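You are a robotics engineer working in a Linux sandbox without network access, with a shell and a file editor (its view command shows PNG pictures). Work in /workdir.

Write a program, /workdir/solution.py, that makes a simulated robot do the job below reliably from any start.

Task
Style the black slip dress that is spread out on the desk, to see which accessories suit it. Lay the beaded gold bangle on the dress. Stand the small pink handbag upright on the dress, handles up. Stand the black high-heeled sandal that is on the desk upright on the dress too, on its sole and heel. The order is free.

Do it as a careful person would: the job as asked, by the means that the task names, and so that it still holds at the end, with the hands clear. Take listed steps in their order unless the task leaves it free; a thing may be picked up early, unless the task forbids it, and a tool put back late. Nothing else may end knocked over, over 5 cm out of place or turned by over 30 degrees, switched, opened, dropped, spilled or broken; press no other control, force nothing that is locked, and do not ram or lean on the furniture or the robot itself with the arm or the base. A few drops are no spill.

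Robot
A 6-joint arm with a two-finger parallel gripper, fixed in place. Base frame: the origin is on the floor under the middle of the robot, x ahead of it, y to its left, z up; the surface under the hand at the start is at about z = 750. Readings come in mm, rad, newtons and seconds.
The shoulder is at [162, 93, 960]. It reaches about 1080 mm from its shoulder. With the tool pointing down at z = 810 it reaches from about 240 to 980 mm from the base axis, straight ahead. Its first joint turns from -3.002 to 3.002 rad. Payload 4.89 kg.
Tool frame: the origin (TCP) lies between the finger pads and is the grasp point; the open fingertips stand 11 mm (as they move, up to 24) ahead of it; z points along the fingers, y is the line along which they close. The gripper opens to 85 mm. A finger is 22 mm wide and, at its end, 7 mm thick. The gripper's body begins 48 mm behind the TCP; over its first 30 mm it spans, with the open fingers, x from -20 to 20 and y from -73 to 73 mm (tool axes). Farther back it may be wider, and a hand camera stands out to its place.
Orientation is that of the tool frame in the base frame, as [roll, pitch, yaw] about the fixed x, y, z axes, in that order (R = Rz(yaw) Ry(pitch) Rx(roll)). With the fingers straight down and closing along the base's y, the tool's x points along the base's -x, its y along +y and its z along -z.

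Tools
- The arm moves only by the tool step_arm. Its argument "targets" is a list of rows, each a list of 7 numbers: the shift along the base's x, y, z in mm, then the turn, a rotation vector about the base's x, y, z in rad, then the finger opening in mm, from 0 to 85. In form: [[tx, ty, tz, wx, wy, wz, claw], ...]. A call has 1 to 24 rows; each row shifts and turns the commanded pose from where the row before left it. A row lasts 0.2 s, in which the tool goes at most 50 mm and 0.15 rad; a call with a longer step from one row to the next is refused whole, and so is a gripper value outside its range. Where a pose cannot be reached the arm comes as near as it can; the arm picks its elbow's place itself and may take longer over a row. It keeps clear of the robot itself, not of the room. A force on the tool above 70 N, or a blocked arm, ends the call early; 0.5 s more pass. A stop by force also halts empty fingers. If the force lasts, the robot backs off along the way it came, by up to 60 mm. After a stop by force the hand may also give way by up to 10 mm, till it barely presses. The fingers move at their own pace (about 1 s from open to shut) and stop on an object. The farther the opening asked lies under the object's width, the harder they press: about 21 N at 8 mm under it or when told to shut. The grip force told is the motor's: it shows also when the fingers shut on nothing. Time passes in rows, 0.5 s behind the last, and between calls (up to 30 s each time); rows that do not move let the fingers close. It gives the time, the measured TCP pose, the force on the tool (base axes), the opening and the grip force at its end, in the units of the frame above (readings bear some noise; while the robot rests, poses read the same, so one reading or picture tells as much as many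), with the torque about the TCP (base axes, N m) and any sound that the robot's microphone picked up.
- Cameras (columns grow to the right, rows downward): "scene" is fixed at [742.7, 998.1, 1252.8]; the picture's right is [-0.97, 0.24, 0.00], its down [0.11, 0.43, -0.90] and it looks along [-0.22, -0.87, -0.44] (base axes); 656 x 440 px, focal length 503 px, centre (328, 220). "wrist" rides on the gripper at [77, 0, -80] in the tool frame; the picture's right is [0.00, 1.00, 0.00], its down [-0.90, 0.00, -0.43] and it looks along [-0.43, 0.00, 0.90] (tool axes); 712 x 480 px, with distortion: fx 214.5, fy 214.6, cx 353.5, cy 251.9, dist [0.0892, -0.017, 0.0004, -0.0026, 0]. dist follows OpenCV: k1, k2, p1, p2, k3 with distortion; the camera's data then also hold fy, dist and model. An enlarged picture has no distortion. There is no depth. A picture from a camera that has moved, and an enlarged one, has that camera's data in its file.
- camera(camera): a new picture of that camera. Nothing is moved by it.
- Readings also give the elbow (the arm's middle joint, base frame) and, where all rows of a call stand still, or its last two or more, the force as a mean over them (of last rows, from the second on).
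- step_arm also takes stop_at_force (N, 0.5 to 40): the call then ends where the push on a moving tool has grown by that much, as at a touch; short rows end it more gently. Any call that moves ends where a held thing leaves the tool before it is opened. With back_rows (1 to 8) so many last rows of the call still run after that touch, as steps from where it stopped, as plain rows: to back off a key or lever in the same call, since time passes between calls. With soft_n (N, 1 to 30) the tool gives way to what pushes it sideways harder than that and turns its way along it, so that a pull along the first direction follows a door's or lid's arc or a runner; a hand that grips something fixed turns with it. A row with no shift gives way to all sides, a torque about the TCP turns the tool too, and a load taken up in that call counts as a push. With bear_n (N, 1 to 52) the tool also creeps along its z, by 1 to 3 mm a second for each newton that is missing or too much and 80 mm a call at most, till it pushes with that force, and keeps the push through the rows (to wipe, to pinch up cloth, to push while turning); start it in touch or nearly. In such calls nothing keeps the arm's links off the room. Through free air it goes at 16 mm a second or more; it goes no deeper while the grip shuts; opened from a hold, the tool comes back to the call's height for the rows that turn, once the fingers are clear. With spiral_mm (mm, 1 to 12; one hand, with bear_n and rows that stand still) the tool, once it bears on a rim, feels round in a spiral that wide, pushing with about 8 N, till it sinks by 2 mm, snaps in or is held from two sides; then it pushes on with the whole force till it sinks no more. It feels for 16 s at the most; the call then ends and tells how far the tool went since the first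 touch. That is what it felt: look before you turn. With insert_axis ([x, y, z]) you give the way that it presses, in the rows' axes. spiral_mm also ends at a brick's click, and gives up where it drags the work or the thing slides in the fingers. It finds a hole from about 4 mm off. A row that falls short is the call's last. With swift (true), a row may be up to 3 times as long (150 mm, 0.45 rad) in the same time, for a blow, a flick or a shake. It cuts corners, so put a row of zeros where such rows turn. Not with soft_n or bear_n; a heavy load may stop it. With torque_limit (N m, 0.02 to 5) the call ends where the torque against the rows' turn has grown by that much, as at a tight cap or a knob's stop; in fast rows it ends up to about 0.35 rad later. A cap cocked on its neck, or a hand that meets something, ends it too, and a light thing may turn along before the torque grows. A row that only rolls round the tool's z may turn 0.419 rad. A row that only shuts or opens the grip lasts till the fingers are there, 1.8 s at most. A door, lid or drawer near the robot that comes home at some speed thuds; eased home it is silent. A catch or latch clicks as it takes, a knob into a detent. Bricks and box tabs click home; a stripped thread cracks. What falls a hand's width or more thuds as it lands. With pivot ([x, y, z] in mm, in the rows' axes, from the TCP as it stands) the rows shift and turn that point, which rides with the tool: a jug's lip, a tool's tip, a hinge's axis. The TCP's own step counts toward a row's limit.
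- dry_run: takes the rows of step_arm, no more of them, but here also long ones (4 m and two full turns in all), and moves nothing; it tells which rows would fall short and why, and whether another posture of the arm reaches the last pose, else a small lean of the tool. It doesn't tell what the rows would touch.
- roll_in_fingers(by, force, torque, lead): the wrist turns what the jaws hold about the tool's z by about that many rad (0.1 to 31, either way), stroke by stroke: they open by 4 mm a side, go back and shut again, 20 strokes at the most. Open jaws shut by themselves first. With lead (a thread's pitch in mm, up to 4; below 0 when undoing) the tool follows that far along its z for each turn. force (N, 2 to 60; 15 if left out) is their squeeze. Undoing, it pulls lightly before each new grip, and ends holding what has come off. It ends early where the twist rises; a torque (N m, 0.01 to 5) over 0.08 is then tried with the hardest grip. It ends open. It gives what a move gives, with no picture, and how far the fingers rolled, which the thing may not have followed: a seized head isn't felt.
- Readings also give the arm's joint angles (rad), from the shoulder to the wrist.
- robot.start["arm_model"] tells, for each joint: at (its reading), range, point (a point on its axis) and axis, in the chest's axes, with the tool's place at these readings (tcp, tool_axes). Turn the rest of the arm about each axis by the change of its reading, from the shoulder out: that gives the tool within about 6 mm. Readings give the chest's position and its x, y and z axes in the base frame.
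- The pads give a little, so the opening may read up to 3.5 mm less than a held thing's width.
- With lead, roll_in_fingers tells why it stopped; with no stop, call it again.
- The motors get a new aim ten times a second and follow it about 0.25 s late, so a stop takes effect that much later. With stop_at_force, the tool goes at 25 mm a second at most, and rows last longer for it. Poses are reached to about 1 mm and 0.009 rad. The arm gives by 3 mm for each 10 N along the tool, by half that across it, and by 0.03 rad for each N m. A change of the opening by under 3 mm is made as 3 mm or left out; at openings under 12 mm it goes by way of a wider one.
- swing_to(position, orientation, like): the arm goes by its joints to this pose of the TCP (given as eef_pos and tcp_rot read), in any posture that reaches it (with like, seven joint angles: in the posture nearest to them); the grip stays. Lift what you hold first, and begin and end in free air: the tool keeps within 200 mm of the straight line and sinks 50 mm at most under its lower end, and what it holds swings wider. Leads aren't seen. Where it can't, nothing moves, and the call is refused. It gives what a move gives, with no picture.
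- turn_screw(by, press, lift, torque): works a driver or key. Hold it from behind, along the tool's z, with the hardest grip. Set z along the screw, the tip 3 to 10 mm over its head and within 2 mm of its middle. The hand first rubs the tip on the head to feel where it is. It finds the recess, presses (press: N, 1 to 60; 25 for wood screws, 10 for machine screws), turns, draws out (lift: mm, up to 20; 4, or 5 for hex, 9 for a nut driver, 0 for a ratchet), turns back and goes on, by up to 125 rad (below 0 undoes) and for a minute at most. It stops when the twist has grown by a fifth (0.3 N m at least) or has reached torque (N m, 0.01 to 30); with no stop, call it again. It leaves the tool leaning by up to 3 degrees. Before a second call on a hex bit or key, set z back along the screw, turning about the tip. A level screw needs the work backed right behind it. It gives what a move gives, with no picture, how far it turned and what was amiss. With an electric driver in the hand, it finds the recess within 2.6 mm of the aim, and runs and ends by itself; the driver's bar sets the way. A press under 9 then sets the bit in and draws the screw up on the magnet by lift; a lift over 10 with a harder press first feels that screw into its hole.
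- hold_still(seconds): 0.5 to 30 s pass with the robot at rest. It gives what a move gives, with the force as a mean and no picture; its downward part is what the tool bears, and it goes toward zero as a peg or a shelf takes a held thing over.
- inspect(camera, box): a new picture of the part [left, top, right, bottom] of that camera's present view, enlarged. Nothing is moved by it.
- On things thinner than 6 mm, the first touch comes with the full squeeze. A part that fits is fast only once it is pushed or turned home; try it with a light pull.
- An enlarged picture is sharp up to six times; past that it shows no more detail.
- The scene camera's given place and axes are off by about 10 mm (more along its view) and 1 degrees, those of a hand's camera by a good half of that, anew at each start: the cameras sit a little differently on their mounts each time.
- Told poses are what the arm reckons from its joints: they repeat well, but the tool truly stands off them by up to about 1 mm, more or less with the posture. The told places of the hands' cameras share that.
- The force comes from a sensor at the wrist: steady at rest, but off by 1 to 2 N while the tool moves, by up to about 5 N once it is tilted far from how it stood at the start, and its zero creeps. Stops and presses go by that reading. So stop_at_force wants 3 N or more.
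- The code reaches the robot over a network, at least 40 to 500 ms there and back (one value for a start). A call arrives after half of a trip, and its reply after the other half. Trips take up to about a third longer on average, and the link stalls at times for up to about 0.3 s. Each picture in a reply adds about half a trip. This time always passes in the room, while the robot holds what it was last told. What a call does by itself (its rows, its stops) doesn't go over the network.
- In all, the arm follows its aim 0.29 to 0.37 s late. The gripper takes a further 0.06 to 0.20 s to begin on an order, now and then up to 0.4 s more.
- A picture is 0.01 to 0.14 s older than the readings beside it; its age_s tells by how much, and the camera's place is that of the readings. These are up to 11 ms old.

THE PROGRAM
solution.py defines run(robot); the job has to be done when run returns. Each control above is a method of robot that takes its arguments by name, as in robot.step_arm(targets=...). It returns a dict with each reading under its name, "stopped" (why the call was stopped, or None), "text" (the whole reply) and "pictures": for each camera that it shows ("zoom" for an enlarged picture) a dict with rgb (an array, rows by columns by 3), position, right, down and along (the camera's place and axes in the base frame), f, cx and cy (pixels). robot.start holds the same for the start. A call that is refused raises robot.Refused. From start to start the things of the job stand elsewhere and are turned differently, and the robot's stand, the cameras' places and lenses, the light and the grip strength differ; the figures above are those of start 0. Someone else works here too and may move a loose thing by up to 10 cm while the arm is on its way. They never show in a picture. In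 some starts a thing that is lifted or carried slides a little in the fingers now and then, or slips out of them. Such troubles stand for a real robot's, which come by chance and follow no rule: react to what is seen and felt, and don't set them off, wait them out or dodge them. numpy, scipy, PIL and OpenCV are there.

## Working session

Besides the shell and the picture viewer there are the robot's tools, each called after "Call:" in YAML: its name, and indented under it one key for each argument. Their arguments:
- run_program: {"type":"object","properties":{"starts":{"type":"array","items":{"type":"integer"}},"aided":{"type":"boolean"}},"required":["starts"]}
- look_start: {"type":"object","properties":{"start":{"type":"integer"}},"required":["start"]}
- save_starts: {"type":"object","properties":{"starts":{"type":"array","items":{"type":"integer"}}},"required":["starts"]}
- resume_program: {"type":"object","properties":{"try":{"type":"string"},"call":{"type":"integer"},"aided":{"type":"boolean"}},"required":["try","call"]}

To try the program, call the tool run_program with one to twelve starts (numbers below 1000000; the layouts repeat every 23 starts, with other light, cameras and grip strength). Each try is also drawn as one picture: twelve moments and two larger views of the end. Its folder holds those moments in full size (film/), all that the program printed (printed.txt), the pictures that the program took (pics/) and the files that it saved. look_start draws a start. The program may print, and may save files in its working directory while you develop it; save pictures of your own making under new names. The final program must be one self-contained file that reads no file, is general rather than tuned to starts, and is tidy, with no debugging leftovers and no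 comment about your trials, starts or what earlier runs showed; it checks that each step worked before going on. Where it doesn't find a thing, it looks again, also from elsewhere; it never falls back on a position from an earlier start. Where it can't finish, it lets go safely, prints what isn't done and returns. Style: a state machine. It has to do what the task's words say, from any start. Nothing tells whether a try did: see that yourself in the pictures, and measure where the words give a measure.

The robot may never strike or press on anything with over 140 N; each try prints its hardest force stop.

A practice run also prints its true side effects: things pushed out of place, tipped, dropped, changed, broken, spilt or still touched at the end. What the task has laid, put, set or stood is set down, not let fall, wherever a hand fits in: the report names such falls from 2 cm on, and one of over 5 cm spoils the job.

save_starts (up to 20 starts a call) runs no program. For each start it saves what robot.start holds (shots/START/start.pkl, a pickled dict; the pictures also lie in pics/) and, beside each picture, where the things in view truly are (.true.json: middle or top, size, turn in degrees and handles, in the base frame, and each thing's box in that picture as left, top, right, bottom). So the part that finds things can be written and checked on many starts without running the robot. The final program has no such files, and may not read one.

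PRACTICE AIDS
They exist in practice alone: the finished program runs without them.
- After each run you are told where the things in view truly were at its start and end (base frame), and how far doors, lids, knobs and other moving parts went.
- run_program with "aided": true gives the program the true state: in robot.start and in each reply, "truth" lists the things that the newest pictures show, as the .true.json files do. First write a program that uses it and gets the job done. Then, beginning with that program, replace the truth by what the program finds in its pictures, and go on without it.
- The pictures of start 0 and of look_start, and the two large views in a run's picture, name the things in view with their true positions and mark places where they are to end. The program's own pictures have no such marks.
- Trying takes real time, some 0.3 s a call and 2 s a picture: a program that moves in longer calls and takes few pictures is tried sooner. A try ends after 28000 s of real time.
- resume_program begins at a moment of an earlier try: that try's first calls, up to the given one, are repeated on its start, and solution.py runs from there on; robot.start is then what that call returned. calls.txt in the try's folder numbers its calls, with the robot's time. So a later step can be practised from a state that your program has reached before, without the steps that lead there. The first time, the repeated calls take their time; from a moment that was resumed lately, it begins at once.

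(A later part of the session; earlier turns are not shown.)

View /workdir/runs/004_start2/film.png

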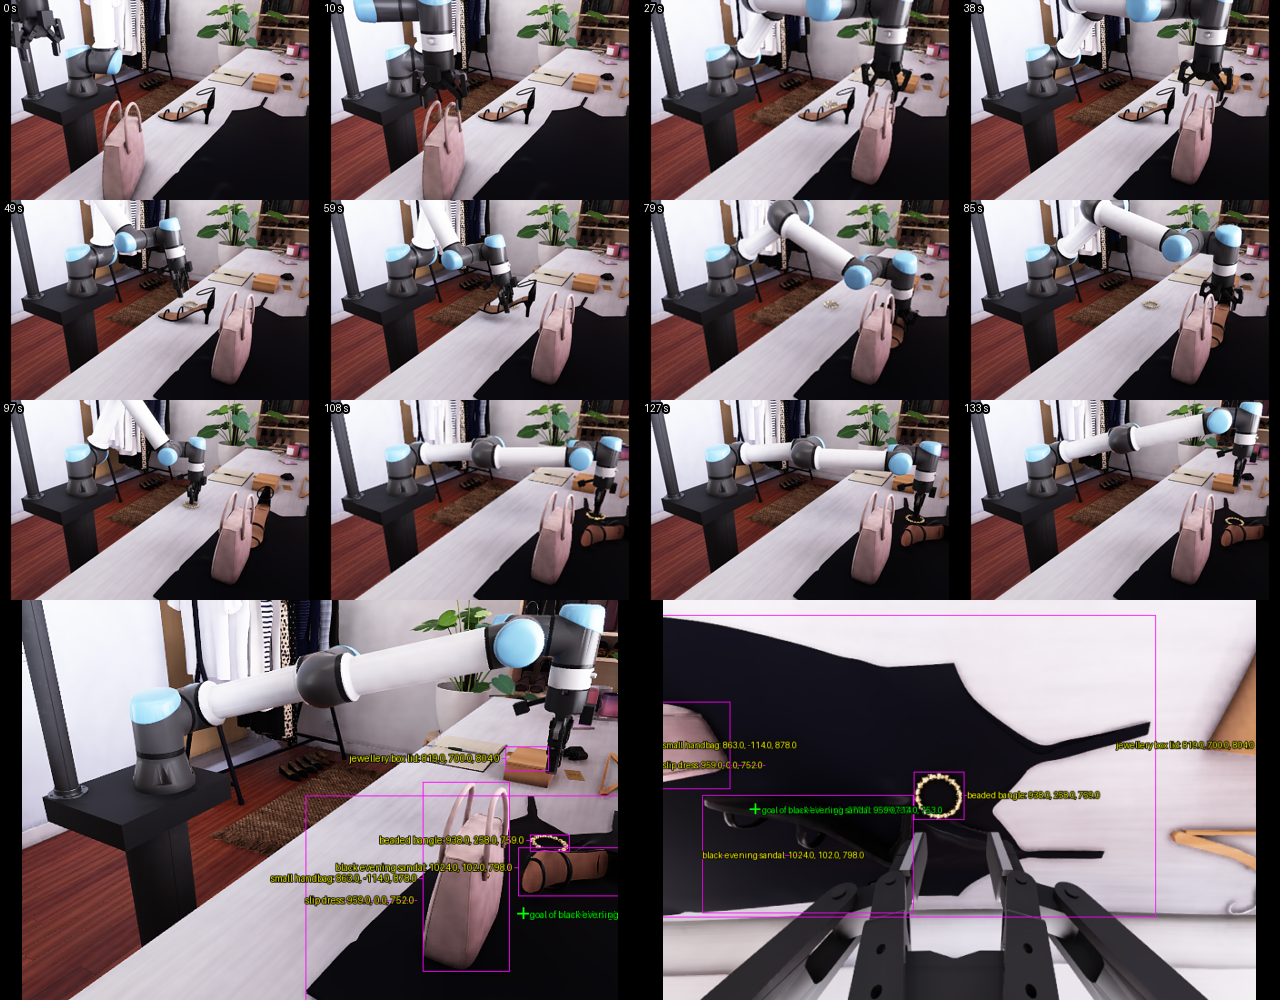

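```bash
cd /workdir; mkdir -p src; cat > src/p1_head.py <<'E'
"""Sets a handbag, a sandal and a bangle on the dress that is spread out on the desk.

The hand camera surveys the desk, and measured models of the three things are
fitted to its pictures. A state machine then takes one thing after the other,
carries it low to a free spot on the dress, sets it down by feel and looks at
the result. Lengths are in mm, angles in rad, forces in N.

A tool pose is [x, y, z, yaw, lean]: yaw is the heading of the tool's x axis (it
is not wrapped, as the wrist cannot turn endlessly) and lean tips the fingers
toward that axis. A thing's place is [x, y, heading] on the desk.
"""
from dataclasses import dataclass

import cv2
import numpy as np
from scipy import ndimage
from scipy.optimize import least_squares
from scipy.spatial import cKDTree
from scipy.spatial.transform import Rotation

DESK_Z = 750.0
TRAVEL_Z = 1070.0
CARRY_LIFT = 30.0
OPEN = 85.0
MAX_ROWS = 24


def tool_pose(x, y, z, yaw_deg, lean_deg):
    return np.array([x, y, z, np.radians(yaw_deg), np.radians(lean_deg)], float)


SURVEY_POSES = [tool_pose(*p) for p in (
    (580, -350, 1190, 180, 0), (680, -50, 1170, 90, -20), (580, 30, 1190, 180, 0),
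    (680, 50, 1170, 270, -20), (580, 380, 1190, 180, 0))]
OVERVIEW_POSES = [tool_pose(*p) for p in (
    (650, -170, 1200, 180, -8), (650, 220, 1200, 180, -8))]
SEARCH_POSES = [tool_pose(*p) for p in (
    (470, -480, 1200, 180, 0), (700, -300, 1170, 150, -20), (450, 0, 1200, 180, 0),
    (740, 50, 1170, 180, -20), (700, 350, 1170, 210, -20), (470, 520, 1200, 180, 0))]


# ---------------------------------------------------------------- geometry

def unit(v):
    return v / np.linalg.norm(v, axis=-1, keepdims=True)


def wrap(angle):
    return (angle + np.pi) % (2 * np.pi) - np.pi


def grid(*axes):
    """All combinations of the given values, one to a row."""
    return np.stack(np.meshgrid(*axes, indexing="ij"), -1).reshape(-1, len(axes))


def turned(vectors, places):
    """Vectors (k, 3) of a thing's frame in base axes, for places (..., 3): (..., k, 3)."""
    heading = np.asarray(places)[..., 2, None]
    c, s = np.cos(heading), np.sin(heading)
    x, y, z = vectors.T
    return np.stack([c * x - s * y, s * x + c * y, z + 0 * c], -1)


def placed(points, places):
    """Points (k, 3) of a thing's frame in the base frame, for places (..., 3): (..., k, 3)."""
    origin = np.asarray(places) * [1, 1, 0] + [0, 0, DESK_Z]
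    return turned(points, places) + origin[..., None, :]


def tool_axes(poses):
    """The tool's x, y and z axes as matrix columns, for poses (..., 5)."""
    yaw, lean = poses[..., 3], poses[..., 4]
    ahead = np.stack([np.cos(yaw), np.sin(yaw), 0 * yaw], -1)
    side = np.stack([np.sin(yaw), -np.cos(yaw), 0 * yaw], -1)
    up = np.array([0.0, 0.0, 1.0])
    c, s = np.cos(lean)[..., None], np.sin(lean)[..., None]
    return np.stack([c * ahead + s * up, side, s * ahead - c * up], -1)


def backed_off(poses, distance):
    """The poses drawn back along the fingers."""
    result = np.array(poses, float)
    result[..., :3] -= distance * tool_axes(result)[..., 2]
    return result


def raised(poses, height):
    return poses + np.array([0, 0, height, 0, 0])


def steps_between(start, end, mm, rad):
    """Evenly spaced poses after start, up to and including end."""
    change = end - start
    count = max(1, np.linalg.norm(change[:3]) / mm, np.linalg.norm(change[3:]) / rad)
    return np.linspace(start, end, int(np.ceil(count)) + 1)[1:]


def path_through(poses, mm, rad):
    return np.vstack([steps_between(a, b, mm, rad) for a, b in zip(poses, poses[1:])])


def resampled(corners, spacing):
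    """Evenly spaced points along a polyline."""
    corners = np.asarray(corners, float)
    run = np.r_[0, np.cumsum(np.linalg.norm(np.diff(corners, axis=0), axis=1))]
    at = np.linspace(0, run[-1], max(2, round(run[-1] / spacing) + 1))
    return np.stack([np.interp(at, run, column) for column in corners.T], -1)


E
cat > src/p2_shapes.py <<'E'
# ---------------------------------------------------------------- the things' shapes
# A thing's frame stands on the desk under its middle, with x along its length.

# Sandal's sole from heel to toe: x, right edge, left edge, height of the insole.
SOLE = np.array([
    [-119, -10, 5, 80], [-112, -22, 17, 80], [-100, -27, 22, 80], [-80, -29.5, 25, 78],
    [-60, -29.5, 25, 69], [-40, -29.5, 25, 56], [-20, -31, 27, 41], [0, -34.5, 31, 27],
    [20, -39, 36, 16], [45, -41, 39, 8], [65, -38, 38, 7], [82, -32, 35, 7],
    [100, -22, 28, 7], [114, -10, 19, 7], [121, 1, 9, 7]], float)
# Bag's body from bottom to top: height, half length, half thickness at the ends and in the middle.
BAG_BODY = np.array([
    [2, 93, 27, 35], [15, 97, 30, 38], [70, 96, 29, 38], [130, 91, 25, 33], [174, 82, 19, 26]], float)
BANGLE_RADIUS = 34.5


def sole_points(x, across, beyond=0.0):
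    """Points on the insole: across runs from -1 to 1 between its edges, beyond adds mm."""
    right, left, height = (np.interp(x, SOLE[:, 0], SOLE[:, i]) for i in (1, 2, 3))
    y = (left + right) / 2 + across * (left - right) / 2 + beyond * np.sign(across)
    return np.stack([x, y, height], -1)


def sandal_straps():
    arc = np.linspace(0, np.pi, 15)
    straps = []
    for x, rise in ((20.0, 35), (83.0, 21)):
        strap = sole_points(np.full_like(arc, x), np.cos(arc), 0.0)
        strap[:, 2] += rise * np.sin(arc)
        straps.append(strap)
    return np.vstack(straps)


def sandal_back():
    """Ankle ring, heel cup and heel."""
    angle = np.linspace(0, 2 * np.pi, 24, endpoint=False)
    ring = np.stack([-82 + 35.5 * np.cos(angle), -2.5 + 29 * np.sin(angle),
                     146.5 - 16.5 * np.cos(angle)], -1)
    cup = [resampled([[-117 + abs(y) / 2, y - 2.5, 88], [-117, y / 4 - 2.5, 155]], 14)
           for y in (-16, 0, 16)]
    return np.vstack([ring, *cup, resampled([[-97, -2.5, 6], [-97, -2.5, 66]], 12)])


def sandal_cloud():
    x, across = grid(np.linspace(-119, 121, 21), [-1, 0, 1]).T
    return np.vstack([sole_points(x, across), sandal_straps(), sandal_back()])


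def bag_outline(height, count=9):
    """The body's closed outline at a height."""
    length, end, middle = (np.interp(height, BAG_BODY[:, 0], BAG_BODY[:, i]) for i in (1, 2, 3))
    t = np.linspace(-1, 1, count)
    side = np.stack([length * t, middle - (middle - end) * t ** 4, height + 0 * t], -1)
    return np.vstack([side, side * [-1, -1, 1], side[:1]])


def bag_handle(side):
    arc = np.linspace(0, np.pi, 25)
    rise = np.sin(arc) ** 0.85
    bow = np.stack([59 * np.cos(arc), side * (31.5 - 9.7 * rise), 168 + 79 * rise], -1)
    return np.vstack([[56, side * 34, 138], bow, [-56, side * 34, 138]])


def bag_cloud():
    rings = [resampled(bag_outline(height), 20) for height in np.linspace(2, 174, 8)]
    return np.vstack(rings + [resampled(bag_handle(side), 12) for side in (-1, 1)])


def circle(radius, height, count=24):
    angle = np.linspace(0, 2 * np.pi, count, endpoint=False)
    return np.stack([radius * np.cos(angle), radius * np.sin(angle), height + 0 * angle], -1)


E
cat > src/p3_arm.py <<'E'
# ---------------------------------------------------------------- the arm

BASE_AXIS = np.array([60.0, 0.0, 960.0])
UPPER_ARM, FOREARM, SIDE_OFFSET, WRIST_LINK, HAND_LENGTH = 425.0, 392.0, 134.0, 100.0, 242.0
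ROLL_LIMIT = 2.92


def hand_spheres(opening):
    """Spheres (x, y, z, radius) in the tool frame that cover the hand and its camera."""
    half = opening / 2
    sided = [(half + 4, 8, 12), (half + 4, -8, 13), (half + 12, -28, 17),
             (half * 0.6 + 26, -54, 23), (half * 0.4 + 30, -80, 26)]
    spheres = [(0, side * y, z, r) for y, z, r in sided for side in (-1, 1)]
    spheres += [(0, 0, -72, 26), (0, 0, -110, 45), (0, 0, -150, 45), (0, 0, -195, 47),
                (0, 0, -250, 55), (84, 0, -94, 30), (58, 0, -132, 26)]
    return np.array(spheres, float)


class Posture:
    """Where the arm's links lie for tool poses (n, 5), and how much reach and roll is left."""

    def __init__(self, poses):
        self.poses = poses = np.atleast_2d(poses)
        self.axes = tool_axes(poses)
        fingers = self.axes[..., 2]
        wrist = poses[:, :3] - HAND_LENGTH * fingers - BASE_AXIS
        distance = np.maximum(np.hypot(wrist[:, 0], wrist[:, 1]), SIDE_OFFSET + 1)
        pan = np.arctan2(wrist[:, 1], wrist[:, 0]) - np.arcsin(SIDE_OFFSET / distance)
        left = np.stack([-np.sin(pan), np.cos(pan), 0 * pan], -1)
        outward = unit(np.cross(fingers, left))
        forearm_end = wrist - WRIST_LINK * outward - SIDE_OFFSET * left
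        span = np.linalg.norm(forearm_end, axis=1)
        self.spare_reach = np.minimum(UPPER_ARM + FOREARM - span, distance - 230)

        x_axis = self.axes[..., 0]
        roll = np.arctan2((np.cross(-outward, x_axis) * fingers).sum(1), (-outward * x_axis).sum(1))
        rough_roll = np.pi + pan - poses[:, 3]
        self.spare_roll = ROLL_LIMIT - abs(rough_roll + wrap(roll - rough_roll))

        along = (span ** 2 + UPPER_ARM ** 2 - FOREARM ** 2) / (2 * span)
        rise = np.sqrt(np.maximum(UPPER_ARM ** 2 - along ** 2, 0))
        way = unit(forearm_end)
        elbow = along[:, None] * way + rise[:, None] * np.cross(way, left)
        links = [(wrist - WRIST_LINK * outward * t, 50) for t in (0.5, 1.0, 1.2)]
        links += [(forearm_end + side * left, 50) for side in (-15, 35, 85)]
        links += [(forearm_end + t * (elbow - forearm_end), 45) for t in np.arange(0.12, 0.9, 0.12)]
        links += [(elbow + side * left, 65) for side in (0, 70, 140)]
        self.link_centres = np.stack([centre for centre, _ in links], 1) + BASE_AXIS
        self.link_radii = np.array([radius for _, radius in links], float)

    def feasible(self, reach=12.0):
        return (self.spare_reach >= reach) & (self.spare_roll >= 0)

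    def clearance(self, obstacles, opening, load=None):
        """For each pose, the gap from arm, hand and load (tool frame points) to the obstacles."""
        hand = hand_spheres(opening)
        if load is not None:
            hand = np.vstack([hand, np.c_[load, np.full(len(load), 6.0)]])
        centres = self.poses[:, None, :3] + np.einsum("nij,kj->nki", self.axes, hand[:, :3])
        centres = np.concatenate([centres, self.link_centres], 1)
        gaps = obstacles.query(centres, distance_upper_bound=170)[0] - np.r_[hand[:, 3], self.link_radii]
        return np.minimum(gaps.min(1), 100.0)


def within_reach(pose):
    """The pose, drawn toward the robot as far as is needed to reach it."""
    inward = np.r_[unit(BASE_AXIS[:2] - pose[:2]), 0, 0, 0]
    options = pose + np.arange(0, 300, 5.0)[:, None] * inward
    return options[np.argmax(Posture(options).spare_reach >= 12)]


class Arm:
    """Moves the tool and keeps the newest readings."""

    def __init__(self, robot):
        self.robot = robot
        self.reading = robot.start
        self.opening = OPEN

    @property
    def rotation(self):
        return Rotation.from_euler("xyz", self.reading["tcp_rot"])

    @property
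    def pose(self):
        axes = self.rotation.as_matrix()
        joints = self.reading["joint angles"]
        rough_yaw = np.pi + joints[0] - joints[-1]
        yaw = rough_yaw + wrap(np.arctan2(axes[0, 1], -axes[1, 1]) - rough_yaw)
        return np.r_[self.reading["eef_pos"], yaw, np.arctan2(axes[2, 0], -axes[2, 2])]

    @property
    def width(self):
        return self.reading["gripper_width"]

    def is_at(self, pose):
        miss = self.pose - pose
        return np.linalg.norm(miss[:3]) < 6 and np.linalg.norm(miss[3:]) < 0.05

    def follow(self, poses, mm=45.0, rad=0.13, touch=None):
        """Goes through the poses, mm and rad to a row; tells whether it arrived unhindered."""
        position, rotation = self.pose[:3], self.rotation
        rows = []
        for pose in path_through([self.pose, *poses], mm, rad):
            turn = (Rotation.from_matrix(tool_axes(pose)) * rotation.inv()).as_rotvec()
            turn *= min(1.0, 0.148 / max(np.linalg.norm(turn), 1e-9))
            rows.append([float(v) for v in (*(pose[:3] - position), *turn, self.opening)])
            position, rotation = pose[:3], Rotation.from_rotvec(turn) * rotation
        guard = {} if touch is None else {"stop_at_force": touch}
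        for first in range(0, len(rows), MAX_ROWS):
            self.reading = self.robot.step_arm(targets=rows[first:first + MAX_ROWS], **guard)
            if self.reading["stopped"]:
                return False
        return self.is_at(poses[-1])

    def set_jaws(self, opening):
        self.opening = opening
        self.reading = self.robot.step_arm(targets=[[0.0] * 6 + [float(opening)]])

    def upward_force(self):
        self.reading = self.robot.hold_still(seconds=0.5)
        return self.reading["force"][2]


E
cat > src/p4_camera.py <<'E'
# ---------------------------------------------------------------- the hand camera

class View:
    """One picture of the hand camera. The mount is the camera's offset from its told place."""

    def __init__(self, picture, opening, mount):
        self.rgb = picture["rgb"]
        self.told_position = np.array(picture["position"], float)
        told_axes = np.array([picture["right"], picture["down"], picture["along"]], float).T
        self.told_axes = Rotation.from_matrix(told_axes).as_matrix()
        self.focal = np.array([picture["f"], picture.get("fy", picture["f"])], float)
        self.centre = np.array([picture["cx"], picture["cy"]], float)
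        self.dist = np.array(picture.get("dist", np.zeros(5)), float)
        self.clear = self.beside_the_hand(opening)
        self.remount(mount)

    def remount(self, mount):
        self.position = self.told_position + self.told_axes @ mount[:3]
        self.axes = self.told_axes @ Rotation.from_rotvec(mount[3:]).as_matrix()

    def beside_the_hand(self, opening):
        """A mask of the pixels that the gripper cannot cover."""
        rows, columns = np.indices(self.rgb.shape[:2])
        across = abs(columns - self.centre[0])
        inner, outer = opening * 0.93 - 18, opening * 0.93 + 42
        top = 278 - (OPEN - opening) * 0.2
        edge = np.where(across < inner, 395, top + np.maximum(across - outer, 0) * 0.55)
        return rows < edge

    def pixels(self, points):
        """Columns and rows of base frame points, and whether each lies in the clear view."""
        local = (points - self.position) @ self.axes
        depth = np.maximum(local[..., 2], 1e-3)
        x, y = local[..., 0] / depth, local[..., 1] / depth
        r2 = x * x + y * y
        in_front = r2 < 4
        r2 = np.minimum(r2, 4)
        k1, k2, p1, p2, k3 = self.dist
        gain = 1 + r2 * (k1 + r2 * (k2 + r2 * k3))
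        u = self.focal[0] * (x * gain + 2 * p1 * x * y + p2 * (r2 + 2 * x * x)) + self.centre[0]
        v = self.focal[1] * (y * gain + 2 * p2 * x * y + p1 * (r2 + 2 * y * y)) + self.centre[1]
        height, width = self.clear.shape
        seen = in_front & (u >= 0) & (u <= width - 1) & (v >= 0) & (v <= height - 1)
        u, v = np.where(seen, u, 0), np.where(seen, v, 0)
        return u, v, seen & self.clear[v.astype(int), u.astype(int)]

    def features(self):
        """Rays (camera axes) and descriptors of the picture's corner points."""
        grey = cv2.cvtColor(self.rgb, cv2.COLOR_RGB2GRAY)
        sift = cv2.SIFT_create(nfeatures=1500, contrastThreshold=0.015, enable_precise_upscale=True)
        mask = cv2.erode(self.clear.astype(np.uint8), np.ones((9, 9), np.uint8))
        keys, descriptors = sift.detectAndCompute(grey, mask)
        if len(keys) < 2:
            return np.zeros((0, 3)), None
        matrix = np.array([[self.focal[0], 0, self.centre[0]], [0, self.focal[1], self.centre[1]], [0, 0, 1]])
        flat = cv2.undistortPointsIter(np.array([[key.pt] for key in keys]), matrix, self.dist,
                                       None, None, (cv2.TERM_CRITERIA_COUNT, 40, 0))
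        return unit(np.c_[flat[:, 0], np.ones(len(keys))]), descriptors


def find_mount(views):
    """The camera's offset (shift, turn) at which rays to like points of the views meet best."""
    features = [view.features() for view in views]
    pairs, rays = [], []
    for i, (rays_i, descriptors_i) in enumerate(features):
        for j, (rays_j, descriptors_j) in enumerate(features[:i]):
            if descriptors_i is None or descriptors_j is None:
                continue
            for best, second in cv2.BFMatcher().knnMatch(descriptors_i, descriptors_j, 2):
                if best.distance < 0.75 * second.distance:
                    pairs.append((i, j))
                    rays.append((rays_i[best.queryIdx], rays_j[best.trainIdx]))
    mount = np.zeros(6)
    if len(pairs) < 30:
        return mount
    pairs, rays = np.array(pairs), np.array(rays)
    axes = np.array([view.told_axes for view in views])[pairs]
    origins = np.array([view.told_position for view in views])[pairs]
    spread = np.array([4, 4, 4, 0.008, 0.008, 0.008])

    def misses(offset):
        ends = origins + axes @ offset[:3]
        ways = np.einsum("nkij,nkj->nki", axes @ Rotation.from_rotvec(offset[3:]).as_matrix(), rays)
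        normals = np.cross(unit(ends[:, 0] - ends[:, 1])[:, None], ways)
        return views[0].focal[0] * (normals[:, 0] * ways[:, 1]).sum(1) / np.linalg.norm(normals, axis=(1, 2))

    for limit in (10.0, 4.0, 1.5):
        kept = abs(misses(mount)) < limit
        mount = least_squares(lambda offset: np.r_[misses(offset)[kept], 0.3 * offset / spread], mount,
                              loss="cauchy", f_scale=limit / 3, x_scale=spread).x
    return mount


E
cat > src/p5_vision.py <<'E'
# ---------------------------------------------------------------- finding the dress

class Dress:
    """The dress as a map of the desk: how far inside the cloth each cell lies."""

    CELL = 5.0
    XS, YS = np.arange(350, 1300, CELL), np.arange(-750, 800, CELL)

    def __init__(self, views):
        cells = grid(self.XS, self.YS, [DESK_Z + 2])
        dark, seen_count = np.zeros(len(cells)), np.zeros(len(cells))
        for view in views:
            u, v, seen = view.pixels(cells)
            colour = view.rgb[v.astype(int), u.astype(int)].astype(float)
            white = np.percentile(view.rgb[view.clear].min(1), 90)
            dark += seen & (colour.max(1) < 0.42 * white) & (colour[:, 0] < 1.5 * colour[:, 1] + 12)
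            seen_count += seen
        cloth = (dark > 0.45 * seen_count).reshape(len(self.XS), len(self.YS))
        cloth = ndimage.binary_opening(cloth, iterations=4)
        labels, count = ndimage.label(cloth)
        if count:
            cloth = ndimage.binary_fill_holes(labels == 1 + np.argmax(np.bincount(labels.ravel())[1:]))
        self.depth = ndimage.distance_transform_edt(np.pad(cloth, 1))[1:-1, 1:-1] * self.CELL
        self.cells = cells[cloth.ravel(), :2]

    def is_plausible(self):
        return self.depth.max() > 110

    def margin(self, points):
        """How far inside the cloth the outermost of the points (..., k, 3) lies."""
        index = [(points[..., 0] - self.XS[0]) / self.CELL, (points[..., 1] - self.YS[0]) / self.CELL]
        return ndimage.map_coordinates(self.depth, index, order=1).min(-1)


E
cat > src/p6_plan.py <<'E'
# ---------------------------------------------------------------- the things and their grasps

@dataclass
class Thing:
    name: str
    cloud: np.ndarray       # points all over it
    grip: tuple             # where the TCP holds it
    lean: float             # of the tool in that grasp
    symmetry: int           # how many headings are grasped alike
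    opening: float          # of the jaws on the way in
    widths: tuple           # between which the jaws stop on it
    weight: float
    rise: float             # how far back the fingers are clear of it
    station: float          # its share of the way along the dress, from the robot's right
    place: np.ndarray = None
    tries: int = 0

    def grasp(self, places):
        """The tool poses that hold the thing at these places."""
        places = np.asarray(places, float)
        tcp = placed(np.array([self.grip]), places)[..., 0, :]
        return np.concatenate([tcp, places[..., 2:], np.full_like(places[..., 2:], self.lean)], -1)

    def as_load(self):
        """The cloud in the frame of the tool that holds it."""
        return (self.cloud - self.grip) @ tool_axes(self.grasp(np.zeros(3)))


def things_of_the_job():
    """Tallest first: the arm passes above the others while it holds the bag's handles."""
    return [
        Thing("handbag", bag_cloud(), grip=(0, 0, 241), lean=0.0, symmetry=2, opening=OPEN,
              widths=(44, 64), weight=4.3, rise=70, station=0.33),
        Thing("sandal", sandal_cloud(), grip=(-15, -2, 37), lean=-0.26, symmetry=1, opening=OPEN,
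              widths=(48, 72), weight=2.3, rise=120, station=0.68),
        Thing("bangle", circle(BANGLE_RADIUS + 3, 8), grip=(0, -31.5, 26), lean=0.0, symmetry=12,
              opening=48, widths=(7, 22), weight=0.4, rise=70, station=0.93)]


# ---------------------------------------------------------------- planning

def obstacles_of(things):
    clouds = [placed(thing.cloud, thing.place) for thing in things if thing.place is not None]
    return cKDTree(np.vstack(clouds + [np.zeros((1, 3))]))


def crowding(clearance, comfortable=45.0):
    return np.maximum(comfortable - clearance, 0) ** 2


def plan_grasp(thing, obstacles, yaw_now):
    """The best grasp pose, or None. The jaws turn a thing that they meet slightly askew."""
    options = grid(np.arange(-thing.symmetry, 2 * thing.symmetry + 1) * 2 * np.pi / thing.symmetry,
                   np.radians([0, -4, 4, -8, 8, -12, 12, -15, 15]))
    poses = thing.grasp(thing.place + options[:, :1] * [0, 0, 1])
    poses[:, 3] += options[:, 1]
    usable, clearance = np.ones(len(poses), bool), np.full(len(poses), np.inf)
    for distance in np.linspace(0, thing.rise, 4):
        posture = Posture(backed_off(poses, distance))
        usable &= posture.feasible(reach=4)
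        clearance = np.minimum(clearance, posture.clearance(obstacles, thing.opening))
    cost = (crowding(clearance) + 4000 * abs(options[:, 1]) + 40 * abs(poses[:, 3] - np.pi)
            + 60 * abs(poses[:, 3] - yaw_now))
    usable &= clearance > 2
    return poses[np.argmin(np.where(usable, cost, np.inf))] if usable.any() else None


def plan_spots(thing, dress, obstacles, yaw_now):
    """Tool poses that set the thing down wholly on the dress, the best first."""
    low, high = dress.cells.min(0), dress.cells.max(0)
    places = grid(np.arange(low[0], high[0], 15), np.arange(low[1], high[1], 15),
                  yaw_now + np.radians(np.arange(-180, 181, 15) if thing.symmetry < 4 else [-60, -30, 0, 30, 60]))
    poses = thing.grasp(places)
    hover = Posture(backed_off(poses, thing.rise))
    kept = hover.feasible() & (hover.spare_roll > 0.05) & Posture(poses).feasible(reach=25)
    places, poses = places[kept], poses[kept]
    margin = dress.margin(placed(thing.cloud[::3], places))
    kept = margin > 15
    places, poses, margin = places[kept], poses[kept], margin[kept]
    station = np.quantile(dress.cells[:, 1], thing.station)
    cost = crowding(margin, 55) + 0.25 * (places[:, 1] - station) ** 2 + 150 * abs(places[:, 2] - yaw_now)
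    kept = np.argsort(cost)[:4000]
    poses, cost = poses[kept], cost[kept]
    clearance = np.minimum(Posture(poses).clearance(obstacles, thing.opening, thing.as_load()[::2]),
                           Posture(backed_off(poses, thing.rise / 2)).clearance(obstacles, thing.opening))
    order = np.argsort(cost + 2 * crowding(clearance, 65))
    return poses[order[clearance[order] > 15]]


def plan_carry(thing, start, end, obstacles):
    """Poses of a level way from start to end that keeps hand and load clear, or None."""
    load = thing.as_load()[::2]
    least = min(12.0, Posture(start).clearance(obstacles, thing.widths[1], load)[0] - 3)
    best, best_cost = None, np.inf
    for share, aside, turn in grid([0.5, 0.15, 0.85], [0, -70, 70, -140, 140], [0.5, 0, 1]):
        via = start + (end - start) * [share, 0.5, 0.5, turn, 0.5] + [0, aside, 0, 0, 0]
        detour = np.linalg.norm(via[:3] - start[:3]) + np.linalg.norm(end[:3] - via[:3])
        cost = detour + 20 * abs(turn - 0.4)
        if cost >= best_cost:
            continue
        posture = Posture(path_through([start, via, end], 15, 0.1))
        clearance = posture.clearance(obstacles, thing.widths[1], load)
        cost += crowding(clearance).sum() / 10
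        if cost < best_cost and clearance.min() > least and posture.feasible(reach=2).all():
            best, best_cost = [via, end], cost
    return best


def plan_travel(start, end):
    """Poses of a way for the empty hand that passes above everything."""
    above = [within_reach(raised(pose, max(TRAVEL_Z - pose[2], 0))) for pose in (start, end)]
    way = [up for up, pose in zip(above, (start, end)) if pose[2] < TRAVEL_Z - 10]
    return way + [end]


E
cat > dev/job_aided.py <<'E'
import pickle
NAMES = {'handbag': 'small handbag', 'sandal': 'black evening sandal', 'bangle': 'beaded bangle'}
np.set_printoptions(precision=1, suppress=True, linewidth=200)

def run(robot):
    arm = Arm(robot); things = things_of_the_job(); log = []; mount = np.zeros(6)
    def say(tag):
        o = arm.reading
        print(tag, 't', o['time_s'], 'p', o['eef_pos'], 'F', o['force'], 'w', o['gripper_width'], 'gf', o['grip_force'], o['stopped'] or '', o.get('sound', ''))
    def look(tag):
        o = robot.camera(camera='wrist')
        T = {t['name']: t for t in o['truth']}
        for t in things:
            if NAMES[t.name] in T:
                q = T[NAMES[t.name]]; p = np.array([*q['centre'][:2], np.radians(q['yaw'] - 90)])
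                if t.place is not None and np.linalg.norm(p[:2] - t.place[:2]) > 3 and not tag.startswith('held'): print('   ', tag, t.name, 'now', q['centre'], q['yaw'], q['tilt'], 'was', t.place[:2], 't', arm.reading['time_s'])
                if tag.startswith('held') and t.name in tag: print('   ', tag, q['centre'], q['yaw'], q['tilt'], q['foot_top_z'])
                t.place = p
        log.append(dict(tag=tag, picture=o['pictures']['wrist'], truth=T, width=arm.width, pose=arm.pose))
        return View(o['pictures']['wrist'], arm.width, mount)
    def travel(p):
        if not arm.follow(plan_travel(arm.pose, p)): say('TRAVEL FAILED'); print(p)
    try:
        views = []
        for p in (SURVEY_POSES if arm.pose[1] < 0 else SURVEY_POSES[::-1]):
            travel(p); views.append(look('survey'))
        mount = find_mount(views); print('mount', mount[:3], np.degrees(mount[3:]).round(2).tolist())
        for v in views: v.remount(mount)
        dress = Dress(views); print('dress', dress.cells.min(0), dress.cells.max(0), dress.depth.max())
        for thing in things:
          for attempt in range(3):
            others = lambda: obstacles_of([t for t in things if t is not thing])
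            g = plan_grasp(thing, others(), arm.pose[3]); arm.opening = thing.opening
            h = backed_off(g, thing.rise)
            travel(within_reach(raised(h, max(TRAVEL_Z - h[2], 70)))); look('high ' + thing.name)
            for k in range(3):
                g = plan_grasp(thing, others(), arm.pose[3]); before = thing.place
                arm.follow([backed_off(g, thing.rise)], mm=30); look('hover ' + thing.name)
                if np.linalg.norm(before - thing.place) < 3: break
                arm.follow([raised(arm.pose, 80)])
            arm.follow([g], mm=6, touch=6); say('at'); look('at ' + thing.name)
            f0 = arm.upward_force()
            arm.set_jaws(0); say('shut')
            start = raised(arm.pose, CARRY_LIFT)
            ok = arm.follow([start], mm=8); print('   weight', f0 - arm.upward_force()); say('lifted'); look('held ' + thing.name)
            if ok:
                for spot in plan_spots(thing, dress, others(), g[3])[:200:10]:
                    way = plan_carry(thing, start, raised(spot, start[2] - spot[2]), others())
                    if way: break
                print('   way', way[0][:2], way[1][:2], np.degrees([start[3], way[0][3], way[1][3]]))
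                ok = arm.follow(way, mm=22, rad=0.08); print('   weight', f0 - arm.upward_force()); say('carried'); look('held ' + thing.name)
            if ok:
                arm.follow([raised(spot, -6)], mm=1.5, touch=thing.weight * 0.6 + 3); print('   push', arm.upward_force() - f0, 'above', arm.pose[2] - spot[2]); say('down'); look('held ' + thing.name)
            arm.set_jaws(thing.opening)
            arm.follow([backed_off(arm.pose, thing.rise)], mm=20); look('left ' + thing.name)
            arm.opening = OPEN
            for p in OVERVIEW_POSES: travel(p); look('overview')
            print('   margin', thing.name, dress.margin(placed(thing.cloud, thing.place)), log[-1]['truth'].get(NAMES[thing.name], {}).get('tilt'))
            if ok: break
    finally:
        for l in log: l['picture']['rgb'] = cv2.imencode('.png', l['picture']['rgb'])[1]
        pickle.dump(log, open('log.pkl', 'wb'))
E
cat src/p[1-6]*.py dev/job_aided.py > solution.py
python3 - <<'E'
import pickle,numpy as np,time
exec(open('/workdir/solution.py').read())
for i in range(4):
    d=pickle.load(open(f'/workdir/shots/{i}/start.pkl','rb'))
    class R: start=d
    a=Arm(R);P=Posture(a.pose);print(a.pose,P.spare_reach,ROLL_LIMIT-P.spare_roll,d['joint angles'][-1],P.link_centres[0,-1],d['elbow'])
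for p in SURVEY_POSES+OVERVIEW_POSES+SEARCH_POSES: P=Posture(p);print(p,P.spare_reach,P.spare_roll)
print(Posture(tool_pose(936,287,810,180,0)).spare_reach,Posture(tool_pose(778,87,1136,180,17.5)).spare_reach,Posture(tool_pose(689,-346,1265,180,0)).spare_reach)
E
```

```text
[ 432.4 -209.1 1027.3    3.1    0. ] [197.5] [0.8] -0.829 [ 115.8  146.4 1379.1] [17.0, 57.2, 1379.2]
[ 596.5   20.1 1122.2    3.1    0. ] [234.2] [0.2] -0.215 [ 117.6  130.7 1384.1] [89.0, 0.9, 1383.9]
[ 370.4 -388.  1105.6    3.1    0. ] [266.9] [1.2] -1.169 [ 184.3   65.6 1384.8] [62.0, 14.2, 1384.9]
[ 552.2  -96.1 1093.3    3.1    0. ] [271.5] [0.5] -0.464 [ 117.6  127.7 1385. ] [57.9, 9.0, 1384.8]
[ 580.  -350.  1190.     3.1    0. ] [120.4] [2.1]
[ 680.   -50.  1170.     1.6   -0.3] [151.7] [1.5]
[ 580.    30.  1190.     3.1    0. ] [196.1] [2.7]
[ 680.    50.  1170.     4.7   -0.3] [141.3] [1.1]
[ 580.   380.  1190.     3.1    0. ] [107.3] [2.5]
[ 650.  -170.  1200.     3.1   -0.1] [156.3] [2.4]
[ 650.   220.  1200.     3.1   -0.1] [145.2] [2.8]
[ 470.  -480.  1200.     3.1    0. ] [110.3] [1.8]
[ 700.  -300.  1170.     2.6   -0.3] [162.2] [2.8]
[ 450.     0.  1200.     3.1    0. ] [160.] [2.6]
[ 740.    50.  1170.     3.1   -0.3] [182.2] [2.8]
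[ 700.   350.  1170.     3.7   -0.3] [143.9] [2.7]
[ 470.   520.  1200.     3.1    0. ] [86.8] [2.2]
[-0.2] [1.4] [1.2]
```

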